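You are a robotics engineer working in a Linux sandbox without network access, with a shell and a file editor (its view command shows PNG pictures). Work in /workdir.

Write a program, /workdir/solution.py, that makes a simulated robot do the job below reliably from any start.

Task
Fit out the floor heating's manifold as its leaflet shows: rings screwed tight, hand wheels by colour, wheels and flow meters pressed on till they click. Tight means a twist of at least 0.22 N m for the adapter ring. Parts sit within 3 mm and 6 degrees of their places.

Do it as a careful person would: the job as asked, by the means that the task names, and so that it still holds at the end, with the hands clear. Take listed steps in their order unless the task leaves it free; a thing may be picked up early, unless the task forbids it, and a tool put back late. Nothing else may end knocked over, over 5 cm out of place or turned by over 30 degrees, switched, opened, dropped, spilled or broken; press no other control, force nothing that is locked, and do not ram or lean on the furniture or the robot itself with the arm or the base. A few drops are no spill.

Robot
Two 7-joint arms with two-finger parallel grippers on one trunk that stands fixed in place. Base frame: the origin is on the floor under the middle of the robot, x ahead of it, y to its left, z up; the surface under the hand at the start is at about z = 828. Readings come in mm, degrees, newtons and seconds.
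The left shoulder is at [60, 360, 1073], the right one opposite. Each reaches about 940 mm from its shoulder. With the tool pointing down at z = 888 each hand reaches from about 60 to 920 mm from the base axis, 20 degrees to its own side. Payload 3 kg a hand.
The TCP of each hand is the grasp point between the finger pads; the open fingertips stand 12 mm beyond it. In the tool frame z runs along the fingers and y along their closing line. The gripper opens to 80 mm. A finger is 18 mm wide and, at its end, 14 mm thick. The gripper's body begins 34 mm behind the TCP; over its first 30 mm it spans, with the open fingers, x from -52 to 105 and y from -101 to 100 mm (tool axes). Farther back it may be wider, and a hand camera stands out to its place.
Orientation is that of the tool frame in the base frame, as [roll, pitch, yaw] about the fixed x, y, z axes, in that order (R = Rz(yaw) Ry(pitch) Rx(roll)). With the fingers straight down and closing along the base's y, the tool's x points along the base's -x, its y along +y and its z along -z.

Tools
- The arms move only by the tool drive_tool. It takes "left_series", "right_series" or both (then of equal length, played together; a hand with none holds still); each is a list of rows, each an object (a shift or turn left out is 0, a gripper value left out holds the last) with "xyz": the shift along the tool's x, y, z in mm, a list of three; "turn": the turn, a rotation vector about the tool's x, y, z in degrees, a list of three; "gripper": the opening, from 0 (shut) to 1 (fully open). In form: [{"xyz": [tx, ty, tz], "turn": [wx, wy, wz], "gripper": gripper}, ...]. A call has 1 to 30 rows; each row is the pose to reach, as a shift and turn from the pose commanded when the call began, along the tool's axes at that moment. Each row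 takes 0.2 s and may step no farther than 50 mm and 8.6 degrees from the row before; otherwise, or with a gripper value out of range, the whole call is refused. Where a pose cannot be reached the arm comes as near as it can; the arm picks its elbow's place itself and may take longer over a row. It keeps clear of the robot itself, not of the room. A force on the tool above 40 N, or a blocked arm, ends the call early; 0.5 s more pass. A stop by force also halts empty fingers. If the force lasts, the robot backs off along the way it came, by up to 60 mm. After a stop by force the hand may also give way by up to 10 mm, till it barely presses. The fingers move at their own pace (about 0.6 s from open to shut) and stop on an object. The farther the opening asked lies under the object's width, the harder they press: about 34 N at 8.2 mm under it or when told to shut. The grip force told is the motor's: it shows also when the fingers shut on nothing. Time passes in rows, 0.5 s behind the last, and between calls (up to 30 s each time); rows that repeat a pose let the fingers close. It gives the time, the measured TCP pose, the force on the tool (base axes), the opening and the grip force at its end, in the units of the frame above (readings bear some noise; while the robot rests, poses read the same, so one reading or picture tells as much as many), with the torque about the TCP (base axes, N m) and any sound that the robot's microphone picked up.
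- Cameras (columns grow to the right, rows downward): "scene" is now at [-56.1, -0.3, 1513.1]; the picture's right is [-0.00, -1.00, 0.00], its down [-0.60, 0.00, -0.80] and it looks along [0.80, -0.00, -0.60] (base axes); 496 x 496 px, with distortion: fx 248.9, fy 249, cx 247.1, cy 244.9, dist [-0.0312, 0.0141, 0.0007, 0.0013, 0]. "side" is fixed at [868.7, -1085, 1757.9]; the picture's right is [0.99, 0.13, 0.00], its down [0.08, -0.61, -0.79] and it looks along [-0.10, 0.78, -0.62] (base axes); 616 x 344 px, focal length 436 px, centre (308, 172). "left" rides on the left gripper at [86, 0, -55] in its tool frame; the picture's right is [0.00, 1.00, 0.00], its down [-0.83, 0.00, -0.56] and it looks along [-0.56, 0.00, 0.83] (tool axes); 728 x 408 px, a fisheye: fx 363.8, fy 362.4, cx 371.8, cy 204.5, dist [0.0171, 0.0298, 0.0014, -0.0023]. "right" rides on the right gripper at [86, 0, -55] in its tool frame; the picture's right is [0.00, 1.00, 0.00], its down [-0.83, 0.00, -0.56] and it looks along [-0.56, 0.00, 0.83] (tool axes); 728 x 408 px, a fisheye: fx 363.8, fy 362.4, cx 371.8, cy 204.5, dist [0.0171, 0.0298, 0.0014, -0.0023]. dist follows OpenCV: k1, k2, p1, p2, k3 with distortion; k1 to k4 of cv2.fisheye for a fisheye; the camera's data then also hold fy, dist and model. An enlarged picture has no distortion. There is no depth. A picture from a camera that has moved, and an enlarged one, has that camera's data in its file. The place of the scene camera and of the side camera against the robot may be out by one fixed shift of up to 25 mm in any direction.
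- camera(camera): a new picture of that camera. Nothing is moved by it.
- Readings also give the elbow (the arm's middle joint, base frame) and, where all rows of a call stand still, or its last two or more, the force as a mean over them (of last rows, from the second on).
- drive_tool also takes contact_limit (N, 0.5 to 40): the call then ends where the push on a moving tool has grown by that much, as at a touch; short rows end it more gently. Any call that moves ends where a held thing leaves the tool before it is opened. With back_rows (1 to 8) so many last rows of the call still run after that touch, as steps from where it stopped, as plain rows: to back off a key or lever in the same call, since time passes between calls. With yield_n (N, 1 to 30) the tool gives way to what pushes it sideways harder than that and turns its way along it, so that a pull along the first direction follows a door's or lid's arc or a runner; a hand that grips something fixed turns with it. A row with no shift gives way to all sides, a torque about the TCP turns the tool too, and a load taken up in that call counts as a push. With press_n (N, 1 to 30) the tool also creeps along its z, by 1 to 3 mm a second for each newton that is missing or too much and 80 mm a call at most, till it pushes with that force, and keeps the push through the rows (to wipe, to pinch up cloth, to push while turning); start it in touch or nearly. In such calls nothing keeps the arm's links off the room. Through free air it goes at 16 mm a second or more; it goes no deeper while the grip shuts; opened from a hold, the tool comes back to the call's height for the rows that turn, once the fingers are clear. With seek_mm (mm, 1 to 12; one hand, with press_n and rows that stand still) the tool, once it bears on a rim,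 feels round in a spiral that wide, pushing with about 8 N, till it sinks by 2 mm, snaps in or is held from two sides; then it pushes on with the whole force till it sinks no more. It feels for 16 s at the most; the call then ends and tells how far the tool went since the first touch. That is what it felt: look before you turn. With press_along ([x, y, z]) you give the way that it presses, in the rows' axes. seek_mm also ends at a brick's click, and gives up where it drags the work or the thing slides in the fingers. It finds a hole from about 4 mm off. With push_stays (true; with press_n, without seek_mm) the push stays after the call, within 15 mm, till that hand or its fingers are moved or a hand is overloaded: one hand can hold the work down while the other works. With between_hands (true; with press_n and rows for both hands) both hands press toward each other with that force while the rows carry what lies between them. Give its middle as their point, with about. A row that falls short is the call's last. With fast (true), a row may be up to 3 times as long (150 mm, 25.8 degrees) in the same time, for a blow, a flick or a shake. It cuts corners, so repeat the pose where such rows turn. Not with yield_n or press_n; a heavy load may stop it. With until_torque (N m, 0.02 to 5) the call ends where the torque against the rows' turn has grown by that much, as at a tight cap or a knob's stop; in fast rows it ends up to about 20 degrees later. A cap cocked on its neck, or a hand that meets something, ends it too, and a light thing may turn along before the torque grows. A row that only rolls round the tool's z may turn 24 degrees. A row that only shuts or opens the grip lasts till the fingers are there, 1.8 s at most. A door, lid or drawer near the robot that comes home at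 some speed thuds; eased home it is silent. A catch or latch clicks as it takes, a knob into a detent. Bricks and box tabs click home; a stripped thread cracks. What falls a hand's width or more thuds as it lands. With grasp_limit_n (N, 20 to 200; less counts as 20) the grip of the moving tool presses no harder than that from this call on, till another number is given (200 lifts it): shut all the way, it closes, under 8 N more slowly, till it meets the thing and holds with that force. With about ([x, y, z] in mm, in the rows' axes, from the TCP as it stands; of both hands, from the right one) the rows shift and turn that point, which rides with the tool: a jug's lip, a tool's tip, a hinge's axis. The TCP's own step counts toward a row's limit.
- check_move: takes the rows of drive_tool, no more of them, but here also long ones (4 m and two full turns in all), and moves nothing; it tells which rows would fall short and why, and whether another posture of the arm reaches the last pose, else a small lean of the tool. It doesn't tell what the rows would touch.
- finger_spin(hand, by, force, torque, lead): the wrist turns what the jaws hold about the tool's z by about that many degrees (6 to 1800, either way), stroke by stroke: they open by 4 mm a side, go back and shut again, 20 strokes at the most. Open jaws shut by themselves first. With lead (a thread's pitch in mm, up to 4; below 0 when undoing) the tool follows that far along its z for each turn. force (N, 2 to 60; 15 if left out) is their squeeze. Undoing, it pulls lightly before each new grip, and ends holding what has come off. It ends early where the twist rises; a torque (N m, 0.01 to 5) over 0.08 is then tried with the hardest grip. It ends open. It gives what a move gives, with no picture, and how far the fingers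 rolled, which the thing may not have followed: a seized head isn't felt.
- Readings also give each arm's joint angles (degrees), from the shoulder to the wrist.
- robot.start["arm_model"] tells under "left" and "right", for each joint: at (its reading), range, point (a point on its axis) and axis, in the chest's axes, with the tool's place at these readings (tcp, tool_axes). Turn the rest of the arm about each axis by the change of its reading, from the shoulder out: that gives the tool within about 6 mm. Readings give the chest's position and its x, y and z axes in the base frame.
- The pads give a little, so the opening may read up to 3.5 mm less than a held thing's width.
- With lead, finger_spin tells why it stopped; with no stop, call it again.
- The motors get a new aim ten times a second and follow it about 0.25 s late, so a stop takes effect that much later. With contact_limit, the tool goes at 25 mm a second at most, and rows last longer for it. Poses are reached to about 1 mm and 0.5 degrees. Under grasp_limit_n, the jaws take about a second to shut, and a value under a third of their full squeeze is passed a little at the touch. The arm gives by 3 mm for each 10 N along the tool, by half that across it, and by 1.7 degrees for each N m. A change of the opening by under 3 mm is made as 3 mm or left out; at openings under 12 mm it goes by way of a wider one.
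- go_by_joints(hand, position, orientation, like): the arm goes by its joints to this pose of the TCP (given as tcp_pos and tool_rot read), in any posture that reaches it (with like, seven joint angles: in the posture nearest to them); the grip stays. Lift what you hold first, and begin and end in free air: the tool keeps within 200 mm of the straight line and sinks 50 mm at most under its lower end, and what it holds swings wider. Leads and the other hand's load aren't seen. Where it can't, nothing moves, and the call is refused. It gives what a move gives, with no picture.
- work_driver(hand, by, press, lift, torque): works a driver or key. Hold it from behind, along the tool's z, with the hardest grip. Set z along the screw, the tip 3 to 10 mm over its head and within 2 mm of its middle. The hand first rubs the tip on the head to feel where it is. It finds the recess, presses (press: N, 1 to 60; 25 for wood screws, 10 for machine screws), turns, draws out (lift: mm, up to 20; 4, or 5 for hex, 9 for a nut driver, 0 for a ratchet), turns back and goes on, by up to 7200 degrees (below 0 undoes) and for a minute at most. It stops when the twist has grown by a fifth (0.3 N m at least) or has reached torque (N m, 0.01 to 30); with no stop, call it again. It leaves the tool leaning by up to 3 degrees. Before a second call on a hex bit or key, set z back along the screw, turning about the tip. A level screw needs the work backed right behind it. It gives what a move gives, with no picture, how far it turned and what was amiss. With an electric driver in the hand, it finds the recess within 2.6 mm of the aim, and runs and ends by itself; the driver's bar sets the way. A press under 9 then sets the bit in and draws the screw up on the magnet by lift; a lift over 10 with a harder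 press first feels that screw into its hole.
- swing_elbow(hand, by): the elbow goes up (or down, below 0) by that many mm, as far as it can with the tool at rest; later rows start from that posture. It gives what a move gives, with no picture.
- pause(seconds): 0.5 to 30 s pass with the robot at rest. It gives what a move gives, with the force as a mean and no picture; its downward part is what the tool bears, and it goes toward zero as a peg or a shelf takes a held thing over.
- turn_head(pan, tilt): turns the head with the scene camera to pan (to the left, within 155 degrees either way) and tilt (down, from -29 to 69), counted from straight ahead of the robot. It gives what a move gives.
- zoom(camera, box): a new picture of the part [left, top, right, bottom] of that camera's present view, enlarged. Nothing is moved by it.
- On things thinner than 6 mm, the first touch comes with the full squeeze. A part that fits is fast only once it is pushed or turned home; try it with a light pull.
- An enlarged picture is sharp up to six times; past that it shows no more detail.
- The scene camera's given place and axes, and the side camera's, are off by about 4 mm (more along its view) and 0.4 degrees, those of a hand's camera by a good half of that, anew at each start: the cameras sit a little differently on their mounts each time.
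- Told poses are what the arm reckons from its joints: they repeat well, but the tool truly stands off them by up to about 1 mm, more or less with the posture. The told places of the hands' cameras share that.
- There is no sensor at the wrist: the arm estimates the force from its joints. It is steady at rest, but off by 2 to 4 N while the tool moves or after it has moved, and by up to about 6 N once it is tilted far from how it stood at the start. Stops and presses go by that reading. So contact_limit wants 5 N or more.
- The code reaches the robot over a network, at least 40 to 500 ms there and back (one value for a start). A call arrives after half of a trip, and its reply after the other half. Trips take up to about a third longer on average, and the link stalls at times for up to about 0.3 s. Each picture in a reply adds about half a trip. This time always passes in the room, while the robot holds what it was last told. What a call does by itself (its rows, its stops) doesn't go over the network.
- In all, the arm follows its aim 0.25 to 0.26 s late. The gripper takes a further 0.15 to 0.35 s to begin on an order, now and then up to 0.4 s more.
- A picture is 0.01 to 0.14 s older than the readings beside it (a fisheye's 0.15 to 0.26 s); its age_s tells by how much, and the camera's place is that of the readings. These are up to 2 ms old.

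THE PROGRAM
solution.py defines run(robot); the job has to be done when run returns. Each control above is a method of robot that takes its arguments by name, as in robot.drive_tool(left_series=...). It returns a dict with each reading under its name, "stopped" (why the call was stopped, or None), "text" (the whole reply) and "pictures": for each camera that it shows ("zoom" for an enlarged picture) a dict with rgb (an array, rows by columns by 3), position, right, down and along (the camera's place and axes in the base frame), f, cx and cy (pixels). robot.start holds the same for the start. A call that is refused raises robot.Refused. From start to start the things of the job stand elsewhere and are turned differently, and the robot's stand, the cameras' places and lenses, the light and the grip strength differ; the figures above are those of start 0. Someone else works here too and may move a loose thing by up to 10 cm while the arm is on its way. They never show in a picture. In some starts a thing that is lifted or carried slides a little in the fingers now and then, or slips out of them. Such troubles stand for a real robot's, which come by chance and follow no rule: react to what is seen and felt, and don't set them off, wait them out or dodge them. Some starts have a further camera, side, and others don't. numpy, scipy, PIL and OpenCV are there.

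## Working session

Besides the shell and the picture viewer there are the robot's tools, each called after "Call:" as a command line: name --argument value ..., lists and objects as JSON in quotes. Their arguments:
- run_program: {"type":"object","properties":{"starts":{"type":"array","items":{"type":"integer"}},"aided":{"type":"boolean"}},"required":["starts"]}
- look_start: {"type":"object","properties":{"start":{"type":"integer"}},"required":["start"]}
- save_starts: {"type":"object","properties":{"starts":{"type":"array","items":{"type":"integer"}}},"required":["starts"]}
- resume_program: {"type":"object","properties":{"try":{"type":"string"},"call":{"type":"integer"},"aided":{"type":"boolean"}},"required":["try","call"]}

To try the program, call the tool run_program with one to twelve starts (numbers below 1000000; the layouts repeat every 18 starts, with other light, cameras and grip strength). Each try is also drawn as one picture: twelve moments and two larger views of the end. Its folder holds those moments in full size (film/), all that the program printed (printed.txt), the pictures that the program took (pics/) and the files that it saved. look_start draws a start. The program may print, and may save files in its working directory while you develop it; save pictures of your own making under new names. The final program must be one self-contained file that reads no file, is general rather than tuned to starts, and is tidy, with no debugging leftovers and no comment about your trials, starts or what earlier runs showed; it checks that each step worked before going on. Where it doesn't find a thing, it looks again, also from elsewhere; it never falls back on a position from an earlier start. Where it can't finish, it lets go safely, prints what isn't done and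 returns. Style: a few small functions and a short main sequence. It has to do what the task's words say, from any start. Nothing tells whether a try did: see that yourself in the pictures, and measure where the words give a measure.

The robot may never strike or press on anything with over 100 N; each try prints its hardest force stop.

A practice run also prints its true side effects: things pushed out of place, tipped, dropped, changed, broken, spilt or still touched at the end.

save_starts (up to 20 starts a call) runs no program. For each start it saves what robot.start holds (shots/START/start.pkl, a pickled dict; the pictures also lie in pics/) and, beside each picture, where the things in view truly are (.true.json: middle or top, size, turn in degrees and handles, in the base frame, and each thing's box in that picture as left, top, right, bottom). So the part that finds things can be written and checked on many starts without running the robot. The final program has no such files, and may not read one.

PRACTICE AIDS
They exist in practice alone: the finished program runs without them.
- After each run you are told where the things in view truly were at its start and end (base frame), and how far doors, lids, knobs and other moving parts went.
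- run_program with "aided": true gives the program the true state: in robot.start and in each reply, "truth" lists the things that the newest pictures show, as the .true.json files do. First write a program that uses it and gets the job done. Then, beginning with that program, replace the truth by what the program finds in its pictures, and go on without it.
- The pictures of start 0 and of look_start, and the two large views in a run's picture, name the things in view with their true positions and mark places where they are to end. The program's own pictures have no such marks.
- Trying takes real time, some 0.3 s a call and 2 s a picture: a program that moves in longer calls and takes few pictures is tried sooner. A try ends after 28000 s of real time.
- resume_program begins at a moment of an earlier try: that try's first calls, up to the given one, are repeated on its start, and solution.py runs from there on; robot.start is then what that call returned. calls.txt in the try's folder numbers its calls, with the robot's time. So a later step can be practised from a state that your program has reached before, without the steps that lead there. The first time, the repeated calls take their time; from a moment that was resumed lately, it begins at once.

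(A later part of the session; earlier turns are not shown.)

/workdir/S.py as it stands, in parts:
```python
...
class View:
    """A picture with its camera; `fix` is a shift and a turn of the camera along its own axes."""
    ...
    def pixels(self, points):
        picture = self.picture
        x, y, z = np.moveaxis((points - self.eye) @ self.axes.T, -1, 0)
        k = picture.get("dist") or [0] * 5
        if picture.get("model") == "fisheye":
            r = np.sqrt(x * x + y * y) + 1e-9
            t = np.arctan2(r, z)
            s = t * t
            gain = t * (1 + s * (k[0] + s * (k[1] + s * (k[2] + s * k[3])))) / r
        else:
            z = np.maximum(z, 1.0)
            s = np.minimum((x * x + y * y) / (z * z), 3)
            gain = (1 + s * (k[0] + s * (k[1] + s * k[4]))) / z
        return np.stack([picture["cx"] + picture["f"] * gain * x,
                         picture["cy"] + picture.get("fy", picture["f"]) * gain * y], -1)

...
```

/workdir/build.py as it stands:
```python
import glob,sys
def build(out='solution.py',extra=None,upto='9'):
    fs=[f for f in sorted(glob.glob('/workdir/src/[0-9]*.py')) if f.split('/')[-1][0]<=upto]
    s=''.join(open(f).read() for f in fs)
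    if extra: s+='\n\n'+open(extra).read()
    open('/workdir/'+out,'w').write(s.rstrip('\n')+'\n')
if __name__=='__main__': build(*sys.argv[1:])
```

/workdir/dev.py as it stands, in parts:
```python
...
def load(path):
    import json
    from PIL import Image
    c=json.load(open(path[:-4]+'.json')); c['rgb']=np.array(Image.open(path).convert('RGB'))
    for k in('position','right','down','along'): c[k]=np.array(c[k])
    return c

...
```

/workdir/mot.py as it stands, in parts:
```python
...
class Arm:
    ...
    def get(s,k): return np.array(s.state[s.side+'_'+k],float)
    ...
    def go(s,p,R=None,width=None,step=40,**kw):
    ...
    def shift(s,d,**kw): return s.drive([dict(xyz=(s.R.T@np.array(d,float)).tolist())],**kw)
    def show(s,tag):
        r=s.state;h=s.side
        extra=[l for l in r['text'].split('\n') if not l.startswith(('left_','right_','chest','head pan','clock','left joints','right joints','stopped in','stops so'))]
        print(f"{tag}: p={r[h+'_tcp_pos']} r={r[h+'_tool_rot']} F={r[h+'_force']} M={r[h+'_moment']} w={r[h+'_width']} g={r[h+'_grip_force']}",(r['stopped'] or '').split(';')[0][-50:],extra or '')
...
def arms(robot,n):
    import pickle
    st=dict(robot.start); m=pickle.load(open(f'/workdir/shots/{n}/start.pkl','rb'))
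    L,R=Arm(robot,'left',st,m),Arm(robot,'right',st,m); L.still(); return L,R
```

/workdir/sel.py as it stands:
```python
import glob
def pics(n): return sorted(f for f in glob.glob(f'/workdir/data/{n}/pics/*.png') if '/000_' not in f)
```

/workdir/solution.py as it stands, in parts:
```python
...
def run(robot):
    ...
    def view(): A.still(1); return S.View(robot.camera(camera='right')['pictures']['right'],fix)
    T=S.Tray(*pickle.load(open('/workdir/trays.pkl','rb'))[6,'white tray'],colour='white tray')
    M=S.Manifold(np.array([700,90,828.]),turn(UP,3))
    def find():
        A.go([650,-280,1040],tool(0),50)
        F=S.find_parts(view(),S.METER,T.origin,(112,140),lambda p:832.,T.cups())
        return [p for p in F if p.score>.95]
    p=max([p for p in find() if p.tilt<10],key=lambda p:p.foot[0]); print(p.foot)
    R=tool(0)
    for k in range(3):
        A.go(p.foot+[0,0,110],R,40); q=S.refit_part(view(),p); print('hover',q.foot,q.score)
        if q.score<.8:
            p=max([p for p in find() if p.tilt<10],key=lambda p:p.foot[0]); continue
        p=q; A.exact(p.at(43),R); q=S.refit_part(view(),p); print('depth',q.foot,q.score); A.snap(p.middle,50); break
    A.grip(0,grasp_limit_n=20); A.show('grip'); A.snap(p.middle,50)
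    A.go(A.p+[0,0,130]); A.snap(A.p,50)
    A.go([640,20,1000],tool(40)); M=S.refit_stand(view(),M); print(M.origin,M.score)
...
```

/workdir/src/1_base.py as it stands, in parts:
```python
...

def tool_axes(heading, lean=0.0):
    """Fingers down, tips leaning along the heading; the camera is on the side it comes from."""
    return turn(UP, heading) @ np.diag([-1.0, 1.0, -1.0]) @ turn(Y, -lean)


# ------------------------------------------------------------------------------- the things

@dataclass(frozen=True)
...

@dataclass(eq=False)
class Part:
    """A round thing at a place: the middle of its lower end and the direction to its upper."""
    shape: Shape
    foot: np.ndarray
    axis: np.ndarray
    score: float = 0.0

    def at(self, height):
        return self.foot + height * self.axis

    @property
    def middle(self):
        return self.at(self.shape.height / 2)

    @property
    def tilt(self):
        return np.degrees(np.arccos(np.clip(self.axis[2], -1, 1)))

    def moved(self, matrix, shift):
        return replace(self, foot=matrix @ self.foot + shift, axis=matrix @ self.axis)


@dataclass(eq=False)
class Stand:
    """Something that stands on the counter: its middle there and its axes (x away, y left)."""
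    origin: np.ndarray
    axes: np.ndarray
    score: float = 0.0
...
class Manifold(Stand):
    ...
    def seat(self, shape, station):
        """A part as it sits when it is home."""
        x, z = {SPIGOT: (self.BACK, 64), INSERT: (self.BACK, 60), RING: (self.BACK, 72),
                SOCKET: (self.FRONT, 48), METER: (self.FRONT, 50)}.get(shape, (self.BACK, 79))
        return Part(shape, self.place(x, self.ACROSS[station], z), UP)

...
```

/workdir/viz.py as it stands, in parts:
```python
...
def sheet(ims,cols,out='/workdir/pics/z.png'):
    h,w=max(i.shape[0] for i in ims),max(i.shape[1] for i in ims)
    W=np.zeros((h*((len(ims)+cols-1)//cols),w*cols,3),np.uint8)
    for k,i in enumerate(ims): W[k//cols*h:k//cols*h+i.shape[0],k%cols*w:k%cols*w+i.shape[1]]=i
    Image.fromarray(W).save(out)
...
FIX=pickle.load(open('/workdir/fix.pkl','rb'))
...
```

```bash
cd /workdir && sed -i 's/k = picture.get("dist") or \[0\] \* 5/k = picture["dist"] if picture.get("dist") is not None else [0] * 5/' src/2_vision.py && python3 build.py S.py && sed -i "s/    R=tool(0)$/    R=tool(0); print(list(A.still(1)['pictures']))/" solution.py
```

```text
(no output)
```

Call:
run_program --starts '[6]' --aided true

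```text
start 6: the program ran to its end; ended at 56 s after 63 calls; force stops 0; side effects: none; picture: runs/017_start6/film.png
truly, at the start (base frame, mm): heating manifold middle [700.0, 90.0, 868.0], turned -87.0 degrees; valve insert middle [701.0, 499.0, 852.0], turned -112.0 degrees; valve insert middle [779.0, 340.0, 852.0], turned -74.0 degrees; valve insert middle [697.0, 448.0, 852.0], turned 143.0 degrees; valve insert middle [760.0, 395.0, 852.0], turned 146.0 degrees; adapter ring middle [649.0, 508.0, 840.0], turned -90.0 degrees; red hand wheel middle [709.0, -146.0, 852.0], turned 6.0 degrees; flow meter middle [776.0, -285.0, 863.0], turned -86.0 degrees; adapter ring middle [614.0, 438.0, 840.0], turned 83.0 degrees; yellow hand wheel middle [775.0, -220.0, 852.0], turned -86.0 degrees; flow meter middle [784.0, -331.0, 844.0], turned -74.0 degrees; adapter ring middle [674.0, 380.0, 840.0], turned -165.0 degrees; green hand wheel middle [672.0, -227.0, 852.0], turned -86.0 degrees; flow meter middle [687.0, -290.0, 844.0], turned 62.0 degrees; adapter ring middle [647.0, 316.0, 840.0], turned -90.0 degrees; blue hand wheel middle [770.0, -147.0, 852.0], turned -86.0 degrees
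truly, at the end (base frame, mm): heating manifold middle [700.0, 90.0, 868.0], turned -87.0 degrees; valve insert middle [701.0, 499.0, 852.0], turned -112.0 degrees; valve insert middle [779.0, 340.0, 852.0], turned -74.0 degrees; valve insert middle [697.0, 448.0, 852.0], turned 143.0 degrees; valve insert middle [760.0, 395.0, 852.0], turned 146.0 degrees; adapter ring middle [649.0, 508.0, 840.0], turned -90.0 degrees; red hand wheel middle [709.0, -146.0, 852.0], turned 6.0 degrees; flow meter middle [669.0, -5.0, 910.0], turned -45.0 degrees; adapter ring middle [614.0, 438.0, 840.0], turned 83.0 degrees; yellow hand wheel middle [775.0, -220.0, 852.0], turned -86.0 degrees; flow meter middle [784.0, -331.0, 844.0], turned -74.0 degrees; adapter ring middle [674.0, 380.0, 840.0], turned -165.0 degrees; green hand wheel middle [672.0, -227.0, 852.0], turned -86.0 degrees; flow meter middle [687.0, -290.0, 844.0], turned 62.0 degrees; adapter ring middle [647.0, 316.0, 840.0], turned -90.0 degrees; blue hand wheel middle [770.0, -147.0, 852.0], turned -86.0 degrees
[ 775.7344 -284.912   832.    ]
[]
hover [ 776.93973333 -284.24        832.        ] 1.58977679851589
depth [ 775.65973333 -284.32533333  832.        ] 1.2224196010487955
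grip: p=[777.4, -285.1, 874.5] r=[180.0, 0.0, -180.0] F=[-0.4, -0.6, 0.7] M=[0.06, 0.05, 0.08] w=15.9 g=19.0  
[700.448  90.448 828.   ] 1.2271891683755451
above: p=[668.8, -4.2, 945.6] r=[-179.9, -0.2, -140.0] F=[-0.1, -1.5, -2.6] M=[0.21, 0.07, 0.08] w=15.9 g=18.3  
down: p=[668.8, -3.9, 920.8] r=[-179.9, 0.0, -139.9] F=[1.9, 1.7, -2.0] M=[0.18, -0.14, 0.1] w=15.9 g=18.3  
push0: p=[669.0, -3.8, 920.5] r=[-179.9, -0.2, -140.0] F=[-0.3, -0.2, 0.5] M=[0.09, -0.03, 0.06] w=15.9 g=18.3  
push1: p=[668.8, -3.7, 920.5] r=[-179.8, -0.1, -140.0] F=[0.8, 0.4, 1.9] M=[0.03, -0.09, 0.04] w=15.9 g=18.2  
push2: p=[668.8, -3.8, 920.5] r=[-179.8, -0.1, -140.0] F=[0.3, 0.1, 3.6] M=[0.01, -0.07, 0.03] w=15.9 g=18.1  
push3: p=[668.8, -3.6, 920.5] r=[-179.8, -0.1, -140.0] F=[0.0, -0.2, 5.3] M=[0.0, -0.06, 0.04] w=15.9 g=18.0  
push4: p=[669.2, -3.8, 920.4] r=[-179.8, 0.0, -140.0] F=[-0.7, -0.8, 7.3] M=[0.0, -0.05, 0.03] w=15.9 g=18.3  
push5: p=[669.1, -3.5, 920.4] r=[-179.8, 0.1, -139.9] F=[-1.1, 0.3, 8.7] M=[0.01, -0.05, 0.03] w=15.9 g=18.5  
push6: p=[669.3, -3.8, 920.3] r=[-179.8, 0.1, -140.0] F=[-1.2, -0.2, 10.1] M=[0.0, -0.03, 0.03] w=15.9 g=18.0  
push7: p=[669.6, -3.2, 920.3] r=[-179.8, 0.1, -140.0] F=[-1.3, -0.9, 11.8] M=[-0.02, -0.03, 0.02] w=15.9 g=18.6  
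push8: p=[669.7, -3.2, 920.3] r=[-179.8, 0.1, -139.9] F=[-2.4, -0.5, 13.6] M=[-0.01, -0.01, 0.03] w=15.9 g=18.9  
push9: p=[669.8, -3.2, 920.2] r=[-180.0, 0.2, -140.0] F=[-2.6, -0.7, 15.1] M=[0.0, 0.1, 0.04] w=15.9 g=18.8  
back: p=[669.0, -3.7, 920.3] r=[-180.0, 0.2, -140.0] F=[0.4, 0.7, 4.5] M=[0.18, -0.01, 0.01] w=15.9 g=18.3  
[{'name': 'flow meter', 'centre': [669.0, -5.0, 910.0], 'size': [25.0, 25.0, 63.0], 'yaw': -45.0, 'tilt': 0, 'foot_top_z': [878.0, 941.0]}, {'name': 'flow meter', 'centre': [784.0, -331.0, 844.0], 'size': [25.0, 25.0, 63.0], 'yaw': -74.0, 'tilt': 98, 'foot_top_z': [825.0, 863.0]}, {'name': 'flow meter', 'centre': [687.0, -290.0, 844.0], 'size': [25.0, 25.0, 63.0], 'yaw': 62.0, 'tilt': 98, 'foot_top_z': [827.0, 861.0]}]
```

```bash
cd /workdir && ls runs/017_start6 runs/017_start6/pics | head -40; sed -n 30,70p runs/017_start6/calls.txt | cut -c1-200; grep -rl heard runs/017_start6; cat mont.py
```

```text
runs/017_start6:
calls.txt
film
film.png
pics
printed.txt
solution.py

runs/017_start6/pics:
000_left.json
000_left.png
000_right.json
000_right.png
000_scene.json
000_scene.png
000_side.json
000_side.png
007_right.json
007_right.png
012_right.json
012_right.png
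016_right.json
016_right.png
017_right.json
017_right.png
018_zoom.json
018_zoom.png
021_right.json
021_right.png
022_zoom.json
022_zoom.png
024_right.json
024_right.png
025_zoom.json
025_zoom.png
029_right.json
029_right.png
034_right.json
034_right.png
035_zoom.json
30 26.2 s camera
31 26.4 s zoom
32 27.6 s drive_tool
33 30.9 s drive_tool
34 31.0 s camera
35 31.2 s zoom
36 32.2 s drive_tool
37 33.3 s drive_tool
38 34.2 s drive_tool
39 35.2 s drive_tool
40 36.1 s drive_tool
41 37.2 s drive_tool
42 38.1 s drive_tool
43 39.1 s drive_tool
44 40.0 s drive_tool
45 41.0 s drive_tool
46 41.9 s drive_tool
47 43.0 s drive_tool
48 43.8 s drive_tool
49 44.9 s drive_tool
50 45.8 s drive_tool
51 46.8 s drive_tool
52 47.7 s drive_tool
53 48.8 s drive_tool
54 49.6 s drive_tool
55 50.7 s drive_tool
56 50.9 s camera
57 51.1 s zoom
58 52.0 s drive_tool
59 53.7 s drive_tool
60 55.0 s drive_tool
61 55.1 s camera
62 55.4 s zoom
63 55.6 s camera
import sys,glob
from PIL import Image, ImageDraw
def mont(fs,out,cols=3,w=500):
    ims=[Image.open(f).convert('RGB') for f in fs]
    ims=[im.resize((w,int(im.height*w/im.width)),Image.LANCZOS) for im in ims]
    rows=[ims[i:i+cols] for i in range(0,len(ims),cols)]
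    W=Image.new('RGB',(cols*w,sum(max(i.height for i in r) for r in rows)));y=0;k=0
    for r in rows:
        for j,im in enumerate(r):
            ImageDraw.Draw(im).text((3,3),fs[k].split('/')[-1][:-4],fill=(255,255,0));k+=1
            W.paste(im,(j*w,y))
        y+=max(i.height for i in r)
    W.save(out)
if __name__=='__main__':
    mont(sys.argv[3:],'pics/z.png',int(sys.argv[1]),int(sys.argv[2]))
```

```bash
cd /workdir && cat > solution.py <<'E'
import sys; sys.path.insert(0,'/workdir')
from mot import *
def run(robot):
    L,A=arms(robot,6)
    A.shift([0,0,.3]); A.show('s')
    for k in range(5):
        A.shift([0,0,4]); A.show(f'pull{k}')
        if A.p[2]>924: break
    A.go([668.8,-3.9,919],contact_limit=6,step=2); A.show('down')
    for k in range(14):
        A.shift([0,0,-1.5]); A.show(f'push{k}')
        if abs(A.get('force')[2])>33 or A.state['stopped']: break
E
```

```text
(no output)
```

Call:
resume_program --try "runs/017_start6" --call 55 --aided true

```text
start 6: the program ran to its end; ended at 70 s after 21 calls; force stops 0; side effects: mf meter0 is still touched; picture: runs/018_start6/film.png
truly, at the start (base frame, mm): heating manifold middle [700.0, 90.0, 868.0], turned -87.0 degrees; valve insert middle [701.0, 499.0, 852.0], turned -112.0 degrees; valve insert middle [779.0, 340.0, 852.0], turned -74.0 degrees; valve insert middle [697.0, 448.0, 852.0], turned 143.0 degrees; valve insert middle [760.0, 395.0, 852.0], turned 146.0 degrees; adapter ring middle [649.0, 508.0, 840.0], turned -90.0 degrees; red hand wheel middle [709.0, -146.0, 852.0], turned 6.0 degrees; flow meter middle [776.0, -285.0, 863.0], turned -86.0 degrees; adapter ring middle [614.0, 438.0, 840.0], turned 83.0 degrees; yellow hand wheel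 middle [775.0, -220.0, 852.0], turned -86.0 degrees; flow meter middle [784.0, -331.0, 844.0], turned -74.0 degrees; adapter ring middle [674.0, 380.0, 840.0], turned -165.0 degrees; green hand wheel middle [672.0, -227.0, 852.0], turned -86.0 degrees; flow meter middle [687.0, -290.0, 844.0], turned 62.0 degrees; adapter ring middle [647.0, 316.0, 840.0], turned -90.0 degrees; blue hand wheel middle [770.0, -147.0, 852.0], turned -86.0 degrees
truly, at the end (base frame, mm): heating manifold middle [700.0, 90.0, 868.0], turned -87.0 degrees; valve insert middle [701.0, 499.0, 852.0], turned -112.0 degrees; valve insert middle [779.0, 340.0, 852.0], turned -74.0 degrees; valve insert middle [697.0, 448.0, 852.0], turned 143.0 degrees; valve insert middle [760.0, 395.0, 852.0], turned 146.0 degrees; adapter ring middle [649.0, 508.0, 840.0], turned -90.0 degrees; red hand wheel middle [709.0, -146.0, 852.0], turned 6.0 degrees; flow meter middle [669.0, -4.0, 909.0], turned -45.0 degrees; adapter ring middle [614.0, 438.0, 840.0], turned 83.0 degrees; yellow hand wheel middle [775.0, -220.0, 852.0], turned -86.0 degrees; flow meter middle [784.0, -331.0, 844.0], turned -74.0 degrees; adapter ring middle [674.0, 380.0, 840.0], turned -165.0 degrees; green hand wheel middle [672.0, -227.0, 852.0], turned -86.0 degrees; flow meter middle [687.0, -290.0, 844.0], turned 62.0 degrees; adapter ring middle [647.0, 316.0, 840.0], turned -90.0 degrees; blue hand wheel middle [770.0, -147.0, 852.0], turned -86.0 degrees
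s: p=[669.9, -3.2, 920.1] r=[-179.9, 0.3, -140.0] F=[-2.4, -0.6, 14.9] M=[0.0, 0.09, 0.04] w=15.9 g=18.2  
pull0: p=[669.5, -3.5, 920.2] r=[-179.9, 0.3, -140.0] F=[0.6, 0.7, 8.0] M=[0.01, 0.05, 0.03] w=15.9 g=18.6  
pull1: p=[669.0, -3.9, 920.5] r=[-180.0, 0.1, -140.0] F=[1.0, 1.9, 2.0] M=[0.0, 0.03, 0.08] w=15.9 g=18.4  
pull2: p=[668.9, -3.7, 921.8] r=[180.0, 0.0, -140.0] F=[2.9, 1.4, -1.9] M=[0.09, -0.06, 0.09] w=15.9 g=18.8  
pull3: p=[668.7, -4.1, 925.5] r=[180.0, -0.1, -140.0] F=[0.8, -1.0, -2.6] M=[0.16, -0.08, -0.01] w=15.9 g=18.6  
down: p=[669.0, -3.8, 920.5] r=[180.0, -0.1, -140.0] F=[1.1, -0.3, 1.5] M=[0.02, -0.14, 0.09] w=15.9 g=18.3  
push0: p=[669.1, -3.8, 920.4] r=[180.0, -0.1, -140.0] F=[0.2, -0.9, 4.9] M=[-0.02, -0.09, 0.09] w=15.9 g=18.5  
push1: p=[668.9, -3.7, 920.4] r=[180.0, 0.0, -140.0] F=[1.3, -0.9, 6.4] M=[-0.03, -0.04, 0.04] w=15.9 g=18.4  
push2: p=[669.3, -3.4, 920.3] r=[180.0, -0.1, -140.0] F=[-0.6, -1.4, 10.2] M=[-0.03, 0.02, 0.07] w=15.9 g=18.9  
push3: p=[669.3, -3.6, 920.3] r=[180.0, 0.1, -140.0] F=[0.4, -0.2, 11.3] M=[0.05, 0.05, 0.07] w=15.9 g=18.7  
push4: p=[669.5, -3.4, 920.2] r=[-179.9, 0.1, -140.0] F=[-0.3, -1.9, 14.9] M=[-0.01, 0.07, 0.07] w=15.9 g=18.6  
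push5: p=[669.6, -3.1, 920.3] r=[-180.0, 0.2, -139.9] F=[-1.2, -1.3, 16.5] M=[0.0, 0.09, 0.07] w=15.9 g=18.9  
push6: p=[669.8, -3.1, 920.2] r=[-180.0, 0.2, -140.0] F=[-2.3, -1.9, 20.3] M=[0.0, 0.13, 0.06] w=15.9 g=18.2  
push7: p=[670.0, -3.0, 920.1] r=[-179.9, 0.3, -140.0] F=[-2.7, -2.2, 21.7] M=[0.0, 0.12, 0.07] w=15.9 g=18.2  
push8: p=[669.9, -3.0, 920.1] r=[-179.9, 0.4, -140.0] F=[-1.3, -2.0, 22.6] M=[0.01, 0.08, 0.07] w=15.9 g=18.4  
push9: p=[669.7, -3.3, 918.4] r=[-179.9, 0.5, -140.0] F=[-2.5, -3.0, 23.4] M=[0.2, 0.16, 0.05] w=15.9 g=18.3  ['heard: snap']
push10: p=[669.7, -3.3, 918.4] r=[-179.9, 0.5, -140.0] F=[-5.1, -4.1, 25.7] M=[0.17, 0.17, 0.05] w=15.9 g=18.6  
push11: p=[669.7, -3.3, 918.4] r=[-179.9, 0.5, -140.0] F=[-5.7, -4.5, 27.6] M=[0.15, 0.18, 0.05] w=15.9 g=18.2  
push12: p=[669.7, -3.3, 918.3] r=[-179.9, 0.5, -140.0] F=[-7.1, -5.5, 31.0] M=[0.15, 0.19, 0.04] w=15.9 g=18.6  
push13: p=[669.7, -3.3, 918.3] r=[-179.9, 0.6, -140.0] F=[-7.8, -5.9, 32.6] M=[0.15, 0.18, 0.03] w=15.9 g=18.9
```

```bash
cd /workdir
python3 - <<'E'
import pickle,numpy as np
np.set_printoptions(precision=1,suppress=True,linewidth=170)
import glob
for n in range(18):
    s=pickle.load(open(f'shots/{n}/start.pkl','rb'))
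    if n==0:
        print(s.keys()); 
        for side in ('left','right'):
            m=s['arm_model'][side]
            for k in m: print(side,k,np.array(m[k]).tolist())
    print(n,s['left_tcp_pos'],s['left_tool_rot'],s['right_tcp_pos'],s['right_tool_rot'],s['chest position'])
E
grep -h -m3 -i "spin\|seek\|felt" runs/0{05,06,07,08,09,10,12,13}*/printed.txt | cut -c1-420 | head -20
```

```text
dict_keys(['stopped', 'text', 'clock', 'left_tcp_pos', 'left_tool_rot', 'left_force', 'left_moment', 'left_width', 'left_grip_force', 'left_joint angles', 'left_elbow', 'right_tcp_pos', 'right_tool_rot', 'right_force', 'right_moment', 'right_width', 'right_grip_force', 'right_joint angles', 'right_elbow', 'chest position', 'chest axes', 'head pan, tilt', 'pictures', 'arm_model'])
left at [16.95, 12.14, 3.87, 84.46, -0.85, 83.45, 20.77]
left range [[-164.0, 164.0], [-99.0, 99.0], [-164.0, 164.0], [6.0, 174.0], [-164.0, 164.0], [-33.0, 179.0], [-209.0, 119.0]]
left point [[60.0, 360.0, 0.0], [60.0, 360.0, 0.0], [123.6, 340.6, 308.9], [198.9, 311.8, 291.6], [564.7, 173.9, 329.6], [564.7, 173.9, 329.6], [646.9, 142.7, 222.6]]
left axis [[0.0, 0.0, -1.0], [0.2916, 0.9565, 0.0], [-0.2011, 0.0613, -0.9776], [0.3541, 0.9351, -0.0142], [-0.9285, 0.3533, 0.1145], [0.3557, 0.9346, 0.0006], [0.0002, -0.0007, 1.0]]
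left slides [False, False, False, False, False, False, False]
left tcp [646.9, 142.7, 122.6]
left tool_axes [[-1.0, 0.0011, 0.0002], [0.0011, 1.0, 0.0007], [-0.0002, 0.0007, -1.0]]
right at [3.38, -11.11, -0.88, 117.16, -0.2, 73.98, 2.56]
right range [[-164.0, 164.0], [-99.0, 99.0], [-164.0, 164.0], [6.0, 174.0], [-164.0, 164.0], [-33.0, 179.0], [-209.0, 119.0]]
right point [[60.0, -360.0, 0.0], [60.0, -360.0, 0.0], [-0.8, -363.6, 310.1], [80.1, -360.1, 326.0], [471.6, -342.8, 299.1], [471.6, -342.8, 299.1], [559.4, -338.9, 192.0]]
right axis [[0.0, 0.0, 1.0], [-0.059, 0.9983, 0.0], [-0.1924, -0.0114, 0.9813], [-0.044, 0.999, 0.003], [0.96, 0.0431, -0.2765], [-0.045, 0.999, -0.0004], [-0.0005, -0.0004, -1.0]]
right slides [False, False, False, False, False, False, False]
right tcp [559.4, -338.9, 92.0]
right tool_axes [[-1.0, -0.0004, 0.0005], [-0.0004, 1.0, -0.0004], [-0.0005, -0.0004, -1.0]]
0 [647.0, 142.7, 1195.4] [-180.0, 0.0, 179.9] [559.4, -338.9, 1164.9] [-180.0, 0.0, 180.0] [0.2, 0.1, 1072.9]
1 [659.4, 214.8, 1137.5] [180.0, 0.0, 180.0] [578.3, -321.3, 1199.4] [-180.0, 0.0, -180.0] [0.1, 0.1, 1073.0]
2 [538.1, 135.4, 1137.7] [180.0, 0.0, -180.0] [474.1, -337.4, 1145.2] [179.9, -0.1, 179.9] [0.1, 0.0, 1073.0]
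3 [416.2, 582.1, 1119.7] [-180.0, 0.0, 180.0] [491.9, -273.6, 1146.2] [-180.0, 0.0, 180.0] [-0.0, 0.1, 1073.0]
4 [556.3, 192.7, 1100.4] [-180.0, 0.0, 179.9] [502.5, -265.4, 1166.6] [-180.0, 0.0, -180.0] [-0.0, 0.0, 1073.0]
5 [569.0, 227.1, 1197.2] [-180.0, 0.0, -179.9] [491.6, -191.6, 1121.2] [180.0, 0.0, -180.0] [0.0, 0.1, 1072.9]
6 [542.3, 260.4, 1123.8] [-180.0, 0.0, -180.0] [591.4, -252.0, 1194.0] [180.0, 0.0, 180.0] [-0.0, 0.1, 1072.9]
7 [585.0, 140.1, 1179.0] [-180.0, -0.1, 179.9] [465.4, -316.1, 1106.0] [179.9, -0.1, 179.9] [-0.0, -0.1, 1072.9]
8 [482.6, 185.4, 1179.8] [180.0, 0.0, -180.0] [468.2, -212.5, 1113.5] [-180.0, 0.1, -179.9] [0.1, -0.1, 1073.1]
9 [431.8, 555.5, 1093.4] [-180.0, 0.0, 180.0] [408.7, -369.1, 1168.7] [180.0, 0.0, 179.9] [-0.1, -0.1, 1073.0]
10 [608.4, 134.0, 1108.0] [180.0, 0.0, 180.0] [469.7, -338.3, 1173.4] [-180.0, 0.0, -180.0] [-0.1, -0.1, 1073.1]
11 [433.7, 551.4, 1130.0] [-180.0, 0.0, -180.0] [394.8, -376.3, 1093.6] [-179.9, 0.1, -180.0] [-0.1, -0.1, 1073.0]
12 [577.0, 192.2, 1099.5] [180.0, 0.0, -180.0] [523.8, -293.1, 1118.8] [-180.0, 0.0, 180.0] [0.1, -0.0, 1073.2]
13 [554.7, 207.6, 1129.2] [180.0, 0.0, 179.8] [536.1, -203.7, 1200.5] [-180.0, 0.0, 179.9] [0.0, -0.0, 1073.0]
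14 [612.0, 106.1, 1184.5] [180.0, 0.1, 180.0] [292.5, -709.7, 1105.1] [-180.0, 0.0, -180.0] [-0.0, -0.1, 1073.1]
15 [566.3, 109.7, 1103.6] [-180.0, 0.0, -179.9] [441.2, -287.8, 1126.9] [180.0, 0.0, -180.0] [0.2, -0.2, 1072.9]
16 [500.5, 180.2, 1119.1] [180.0, 0.0, 179.9] [562.9, -248.7, 1130.0] [180.0, 0.0, 180.0] [-0.2, 0.1, 1073.0]
17 [554.2, 181.2, 1105.0] [-180.0, 0.0, -180.0] [626.3, -256.0, 1153.4] [-180.0, 0.0, 180.0] [-0.2, -0.1, 1072.8]
seek: t=21.5 p=[737.8, 109.1, 925.5] r=[-179.9, 0.8, -179.2] F=[1.5, -0.3, 1.9] M=[0.29, 0.11, -0.07] w=14.1 g=32.3 stop=stopped in row 2 (left hand): it sank and bears again, or is held from two sides; the commanded pose is now the measured one ['the left tool went since the first touch: [-2.3, 0.2, 0.1]', 'stopped in row 2 (left hand): it sank and bears again, or is held from two sides; the commanded pose is now th
spin: t=45.7 p=[740.6, 109.3, 941.2] r=[179.8, 0.0, -179.9] F=[0.2, -0.5, 2.3] M=[0.1, -0.23, -0.06] w=0.0 g=25.0 stop=the jaws are shut, and hold nothing ['fingers rolled: 0.0', 'strokes: 0', 'stopped: the jaws are shut, and hold nothing']
spin: t=47.9 p=[740.6, 109.3, 941.2] r=[179.8, 0.0, -179.9] F=[0.2, -0.5, 2.4] M=[0.1, -0.24, -0.06] w=0.0 g=25.0 stop=the jaws are shut, and hold nothing ['fingers rolled: 0.0', 'strokes: 0', 'stopped: the jaws are shut, and hold nothing']
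spin: t=44.3 p=[739.5, 109.0, 941.3] r=[-180.0, 0.0, 179.9] F=[-0.7, -0.1, 4.2] M=[0.1, -0.3, -0.03] w=0.0 g=25.7 stop=the jaws are shut, and hold nothing ['fingers rolled: 0.0', 'strokes: 0', 'stopped: the jaws are shut, and hold nothing']
spin: t=46.5 p=[739.5, 109.0, 941.3] r=[-180.0, 0.0, 179.9] F=[-0.7, -0.1, 4.2] M=[0.11, -0.3, -0.03] w=0.0 g=25.3 stop=the jaws are shut, and hold nothing ['fingers rolled: 0.0', 'strokes: 0', 'stopped: the jaws are shut, and hold nothing']
spin: t=48.7 p=[739.5, 109.0, 941.3] r=[-180.0, 0.0, 179.9] F=[-0.6, 0.0, 4.2] M=[0.09, -0.3, -0.03] w=0.0 g=24.8 stop=the jaws are shut, and hold nothing ['fingers rolled: 0.0', 'strokes: 0', 'stopped: the jaws are shut, and hold nothing']
spin: t=66.1 p=[740.4, 109.3, 918.9] r=[-179.9, -0.2, -0.4] F=[-0.8, 0.2, 0.7] M=[0.08, -0.33, 0.05] w=54.1 g=0.0 stop=- ['fingers rolled: 360.0', 'strokes: 3']
spin: t=95.6 p=[739.5, 109.3, 917.4] r=[179.9, -0.5, -0.4] F=[1.6, -1.7, 2.0] M=[0.05, 0.03, -0.09] w=54.1 g=0.0 stop=- ['fingers rolled: 360.0', 'strokes: 3']
spin: t=125.3 p=[739.5, 109.3, 916.1] r=[179.6, -0.6, -0.4] F=[0.9, -0.5, 1.6] M=[0.14, 0.09, 0.01] w=53.6 g=0.1 stop=- ['fingers rolled: 360.0', 'strokes: 3']
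```

```bash
cd /workdir && python3 - <<'E'
import re
s=open('src/1_base.py').read()
old=s[s.index('@dataclass(eq=False)\nclass Stand:'):s.index('@dataclass(eq=False)\nclass Tray')]
s=s.replace(old,'')
pose='''@dataclass(eq=False)
class Pose:
    """A place and axes: of a hand's TCP, or of a thing's middle on the counter (x away, y left)."""
    origin: np.ndarray
    axes: np.ndarray
    score: float = 0.0

    def place(self, *local):
        return self.origin + self.axes @ np.array(local, float)

    def local(self, point):
        return (point - self.origin) @ self.axes

    def moved(self, matrix, shift):
        return replace(self, origin=matrix @ self.origin + shift, axes=matrix @ self.axes)

    def shifted(self, shift):
        return replace(self, origin=self.origin + shift)

    @property
    def lean(self):
        return tilt_of(-self.axes[:, 2])


'''
s=s.replace('# ------------------------------------------------------------------------------- the things\n',pose+'# ------------------------------------------------------------------------------- the things\n')
s=s.replace('(Stand)','(Pose)')
s=s.replace('''def tool_axes(''','''def tilt_of(direction):
    return np.degrees(np.arccos(np.clip(direction[2], -1, 1)))


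def tool_axes(''')
s=s.replace('return np.degrees(np.arccos(np.clip(self.axis[2], -1, 1)))','return tilt_of(self.axis)')
s=s.replace('METER: (self.FRONT, 50)}','METER: (self.FRONT, 48.5)}')
s=s.replace('''        return replace(self, foot=matrix @ self.foot + shift, axis=matrix @ self.axis)
''','''        return replace(self, foot=matrix @ self.foot + shift, axis=matrix @ self.axis)

    def seen_from(self, pose):
        return self.moved(pose.axes.T, -pose.origin @ pose.axes)

    def carried_by(self, pose):
        return self.moved(pose.axes, pose.origin)
''')
open('src/1_base.py','w').write(s)
E
cat > t15.py <<'E'
from viz import *
import glob
def finger_hulls(w):
    out=[]
    for s in (-1,1):
        pad=[(x,s*(w/2+y),z) for x in (-9.5,9.5) for y in (0,14.5) for z in (-6,12)]
        slant=[(x,s*(w/2+y),z) for x in (-9.5,9.5) for y,z in ((2,-6),(14.5,-2),(14,-30),(27,-22),(27,-36))]
        out+=[pad,slant]
    return out
ims=[]
for f,w in (('runs/017_start6/pics/007_right.png',50),('runs/017_start6/pics/024_right.png',15.9)):
    v=View(load(f),FIX[6,'R'][:6]); p=v.picture
    # tool from camera
    C=np.array([[0,1,0],[-.8269,0,-.5622],[-.5622,0,.8269]]); A=np.array([p['right'],p['down'],p['along']]).T@C
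    T=Pose(p['position']-A@[86,0,-55],A)
    im=(v.rgb**.7*255).astype(np.uint8).copy()
    for h in finger_hulls(w):
        uv=v.pixels(np.array([T.place(*q) for q in h])); cv2.polylines(im,[cv2.convexHull(uv.round().astype(np.int32))],True,(0,255,255))
    ims.append(im)
sheet(ims,2)
E
python3 t15.py
```

```text
(no output)
```

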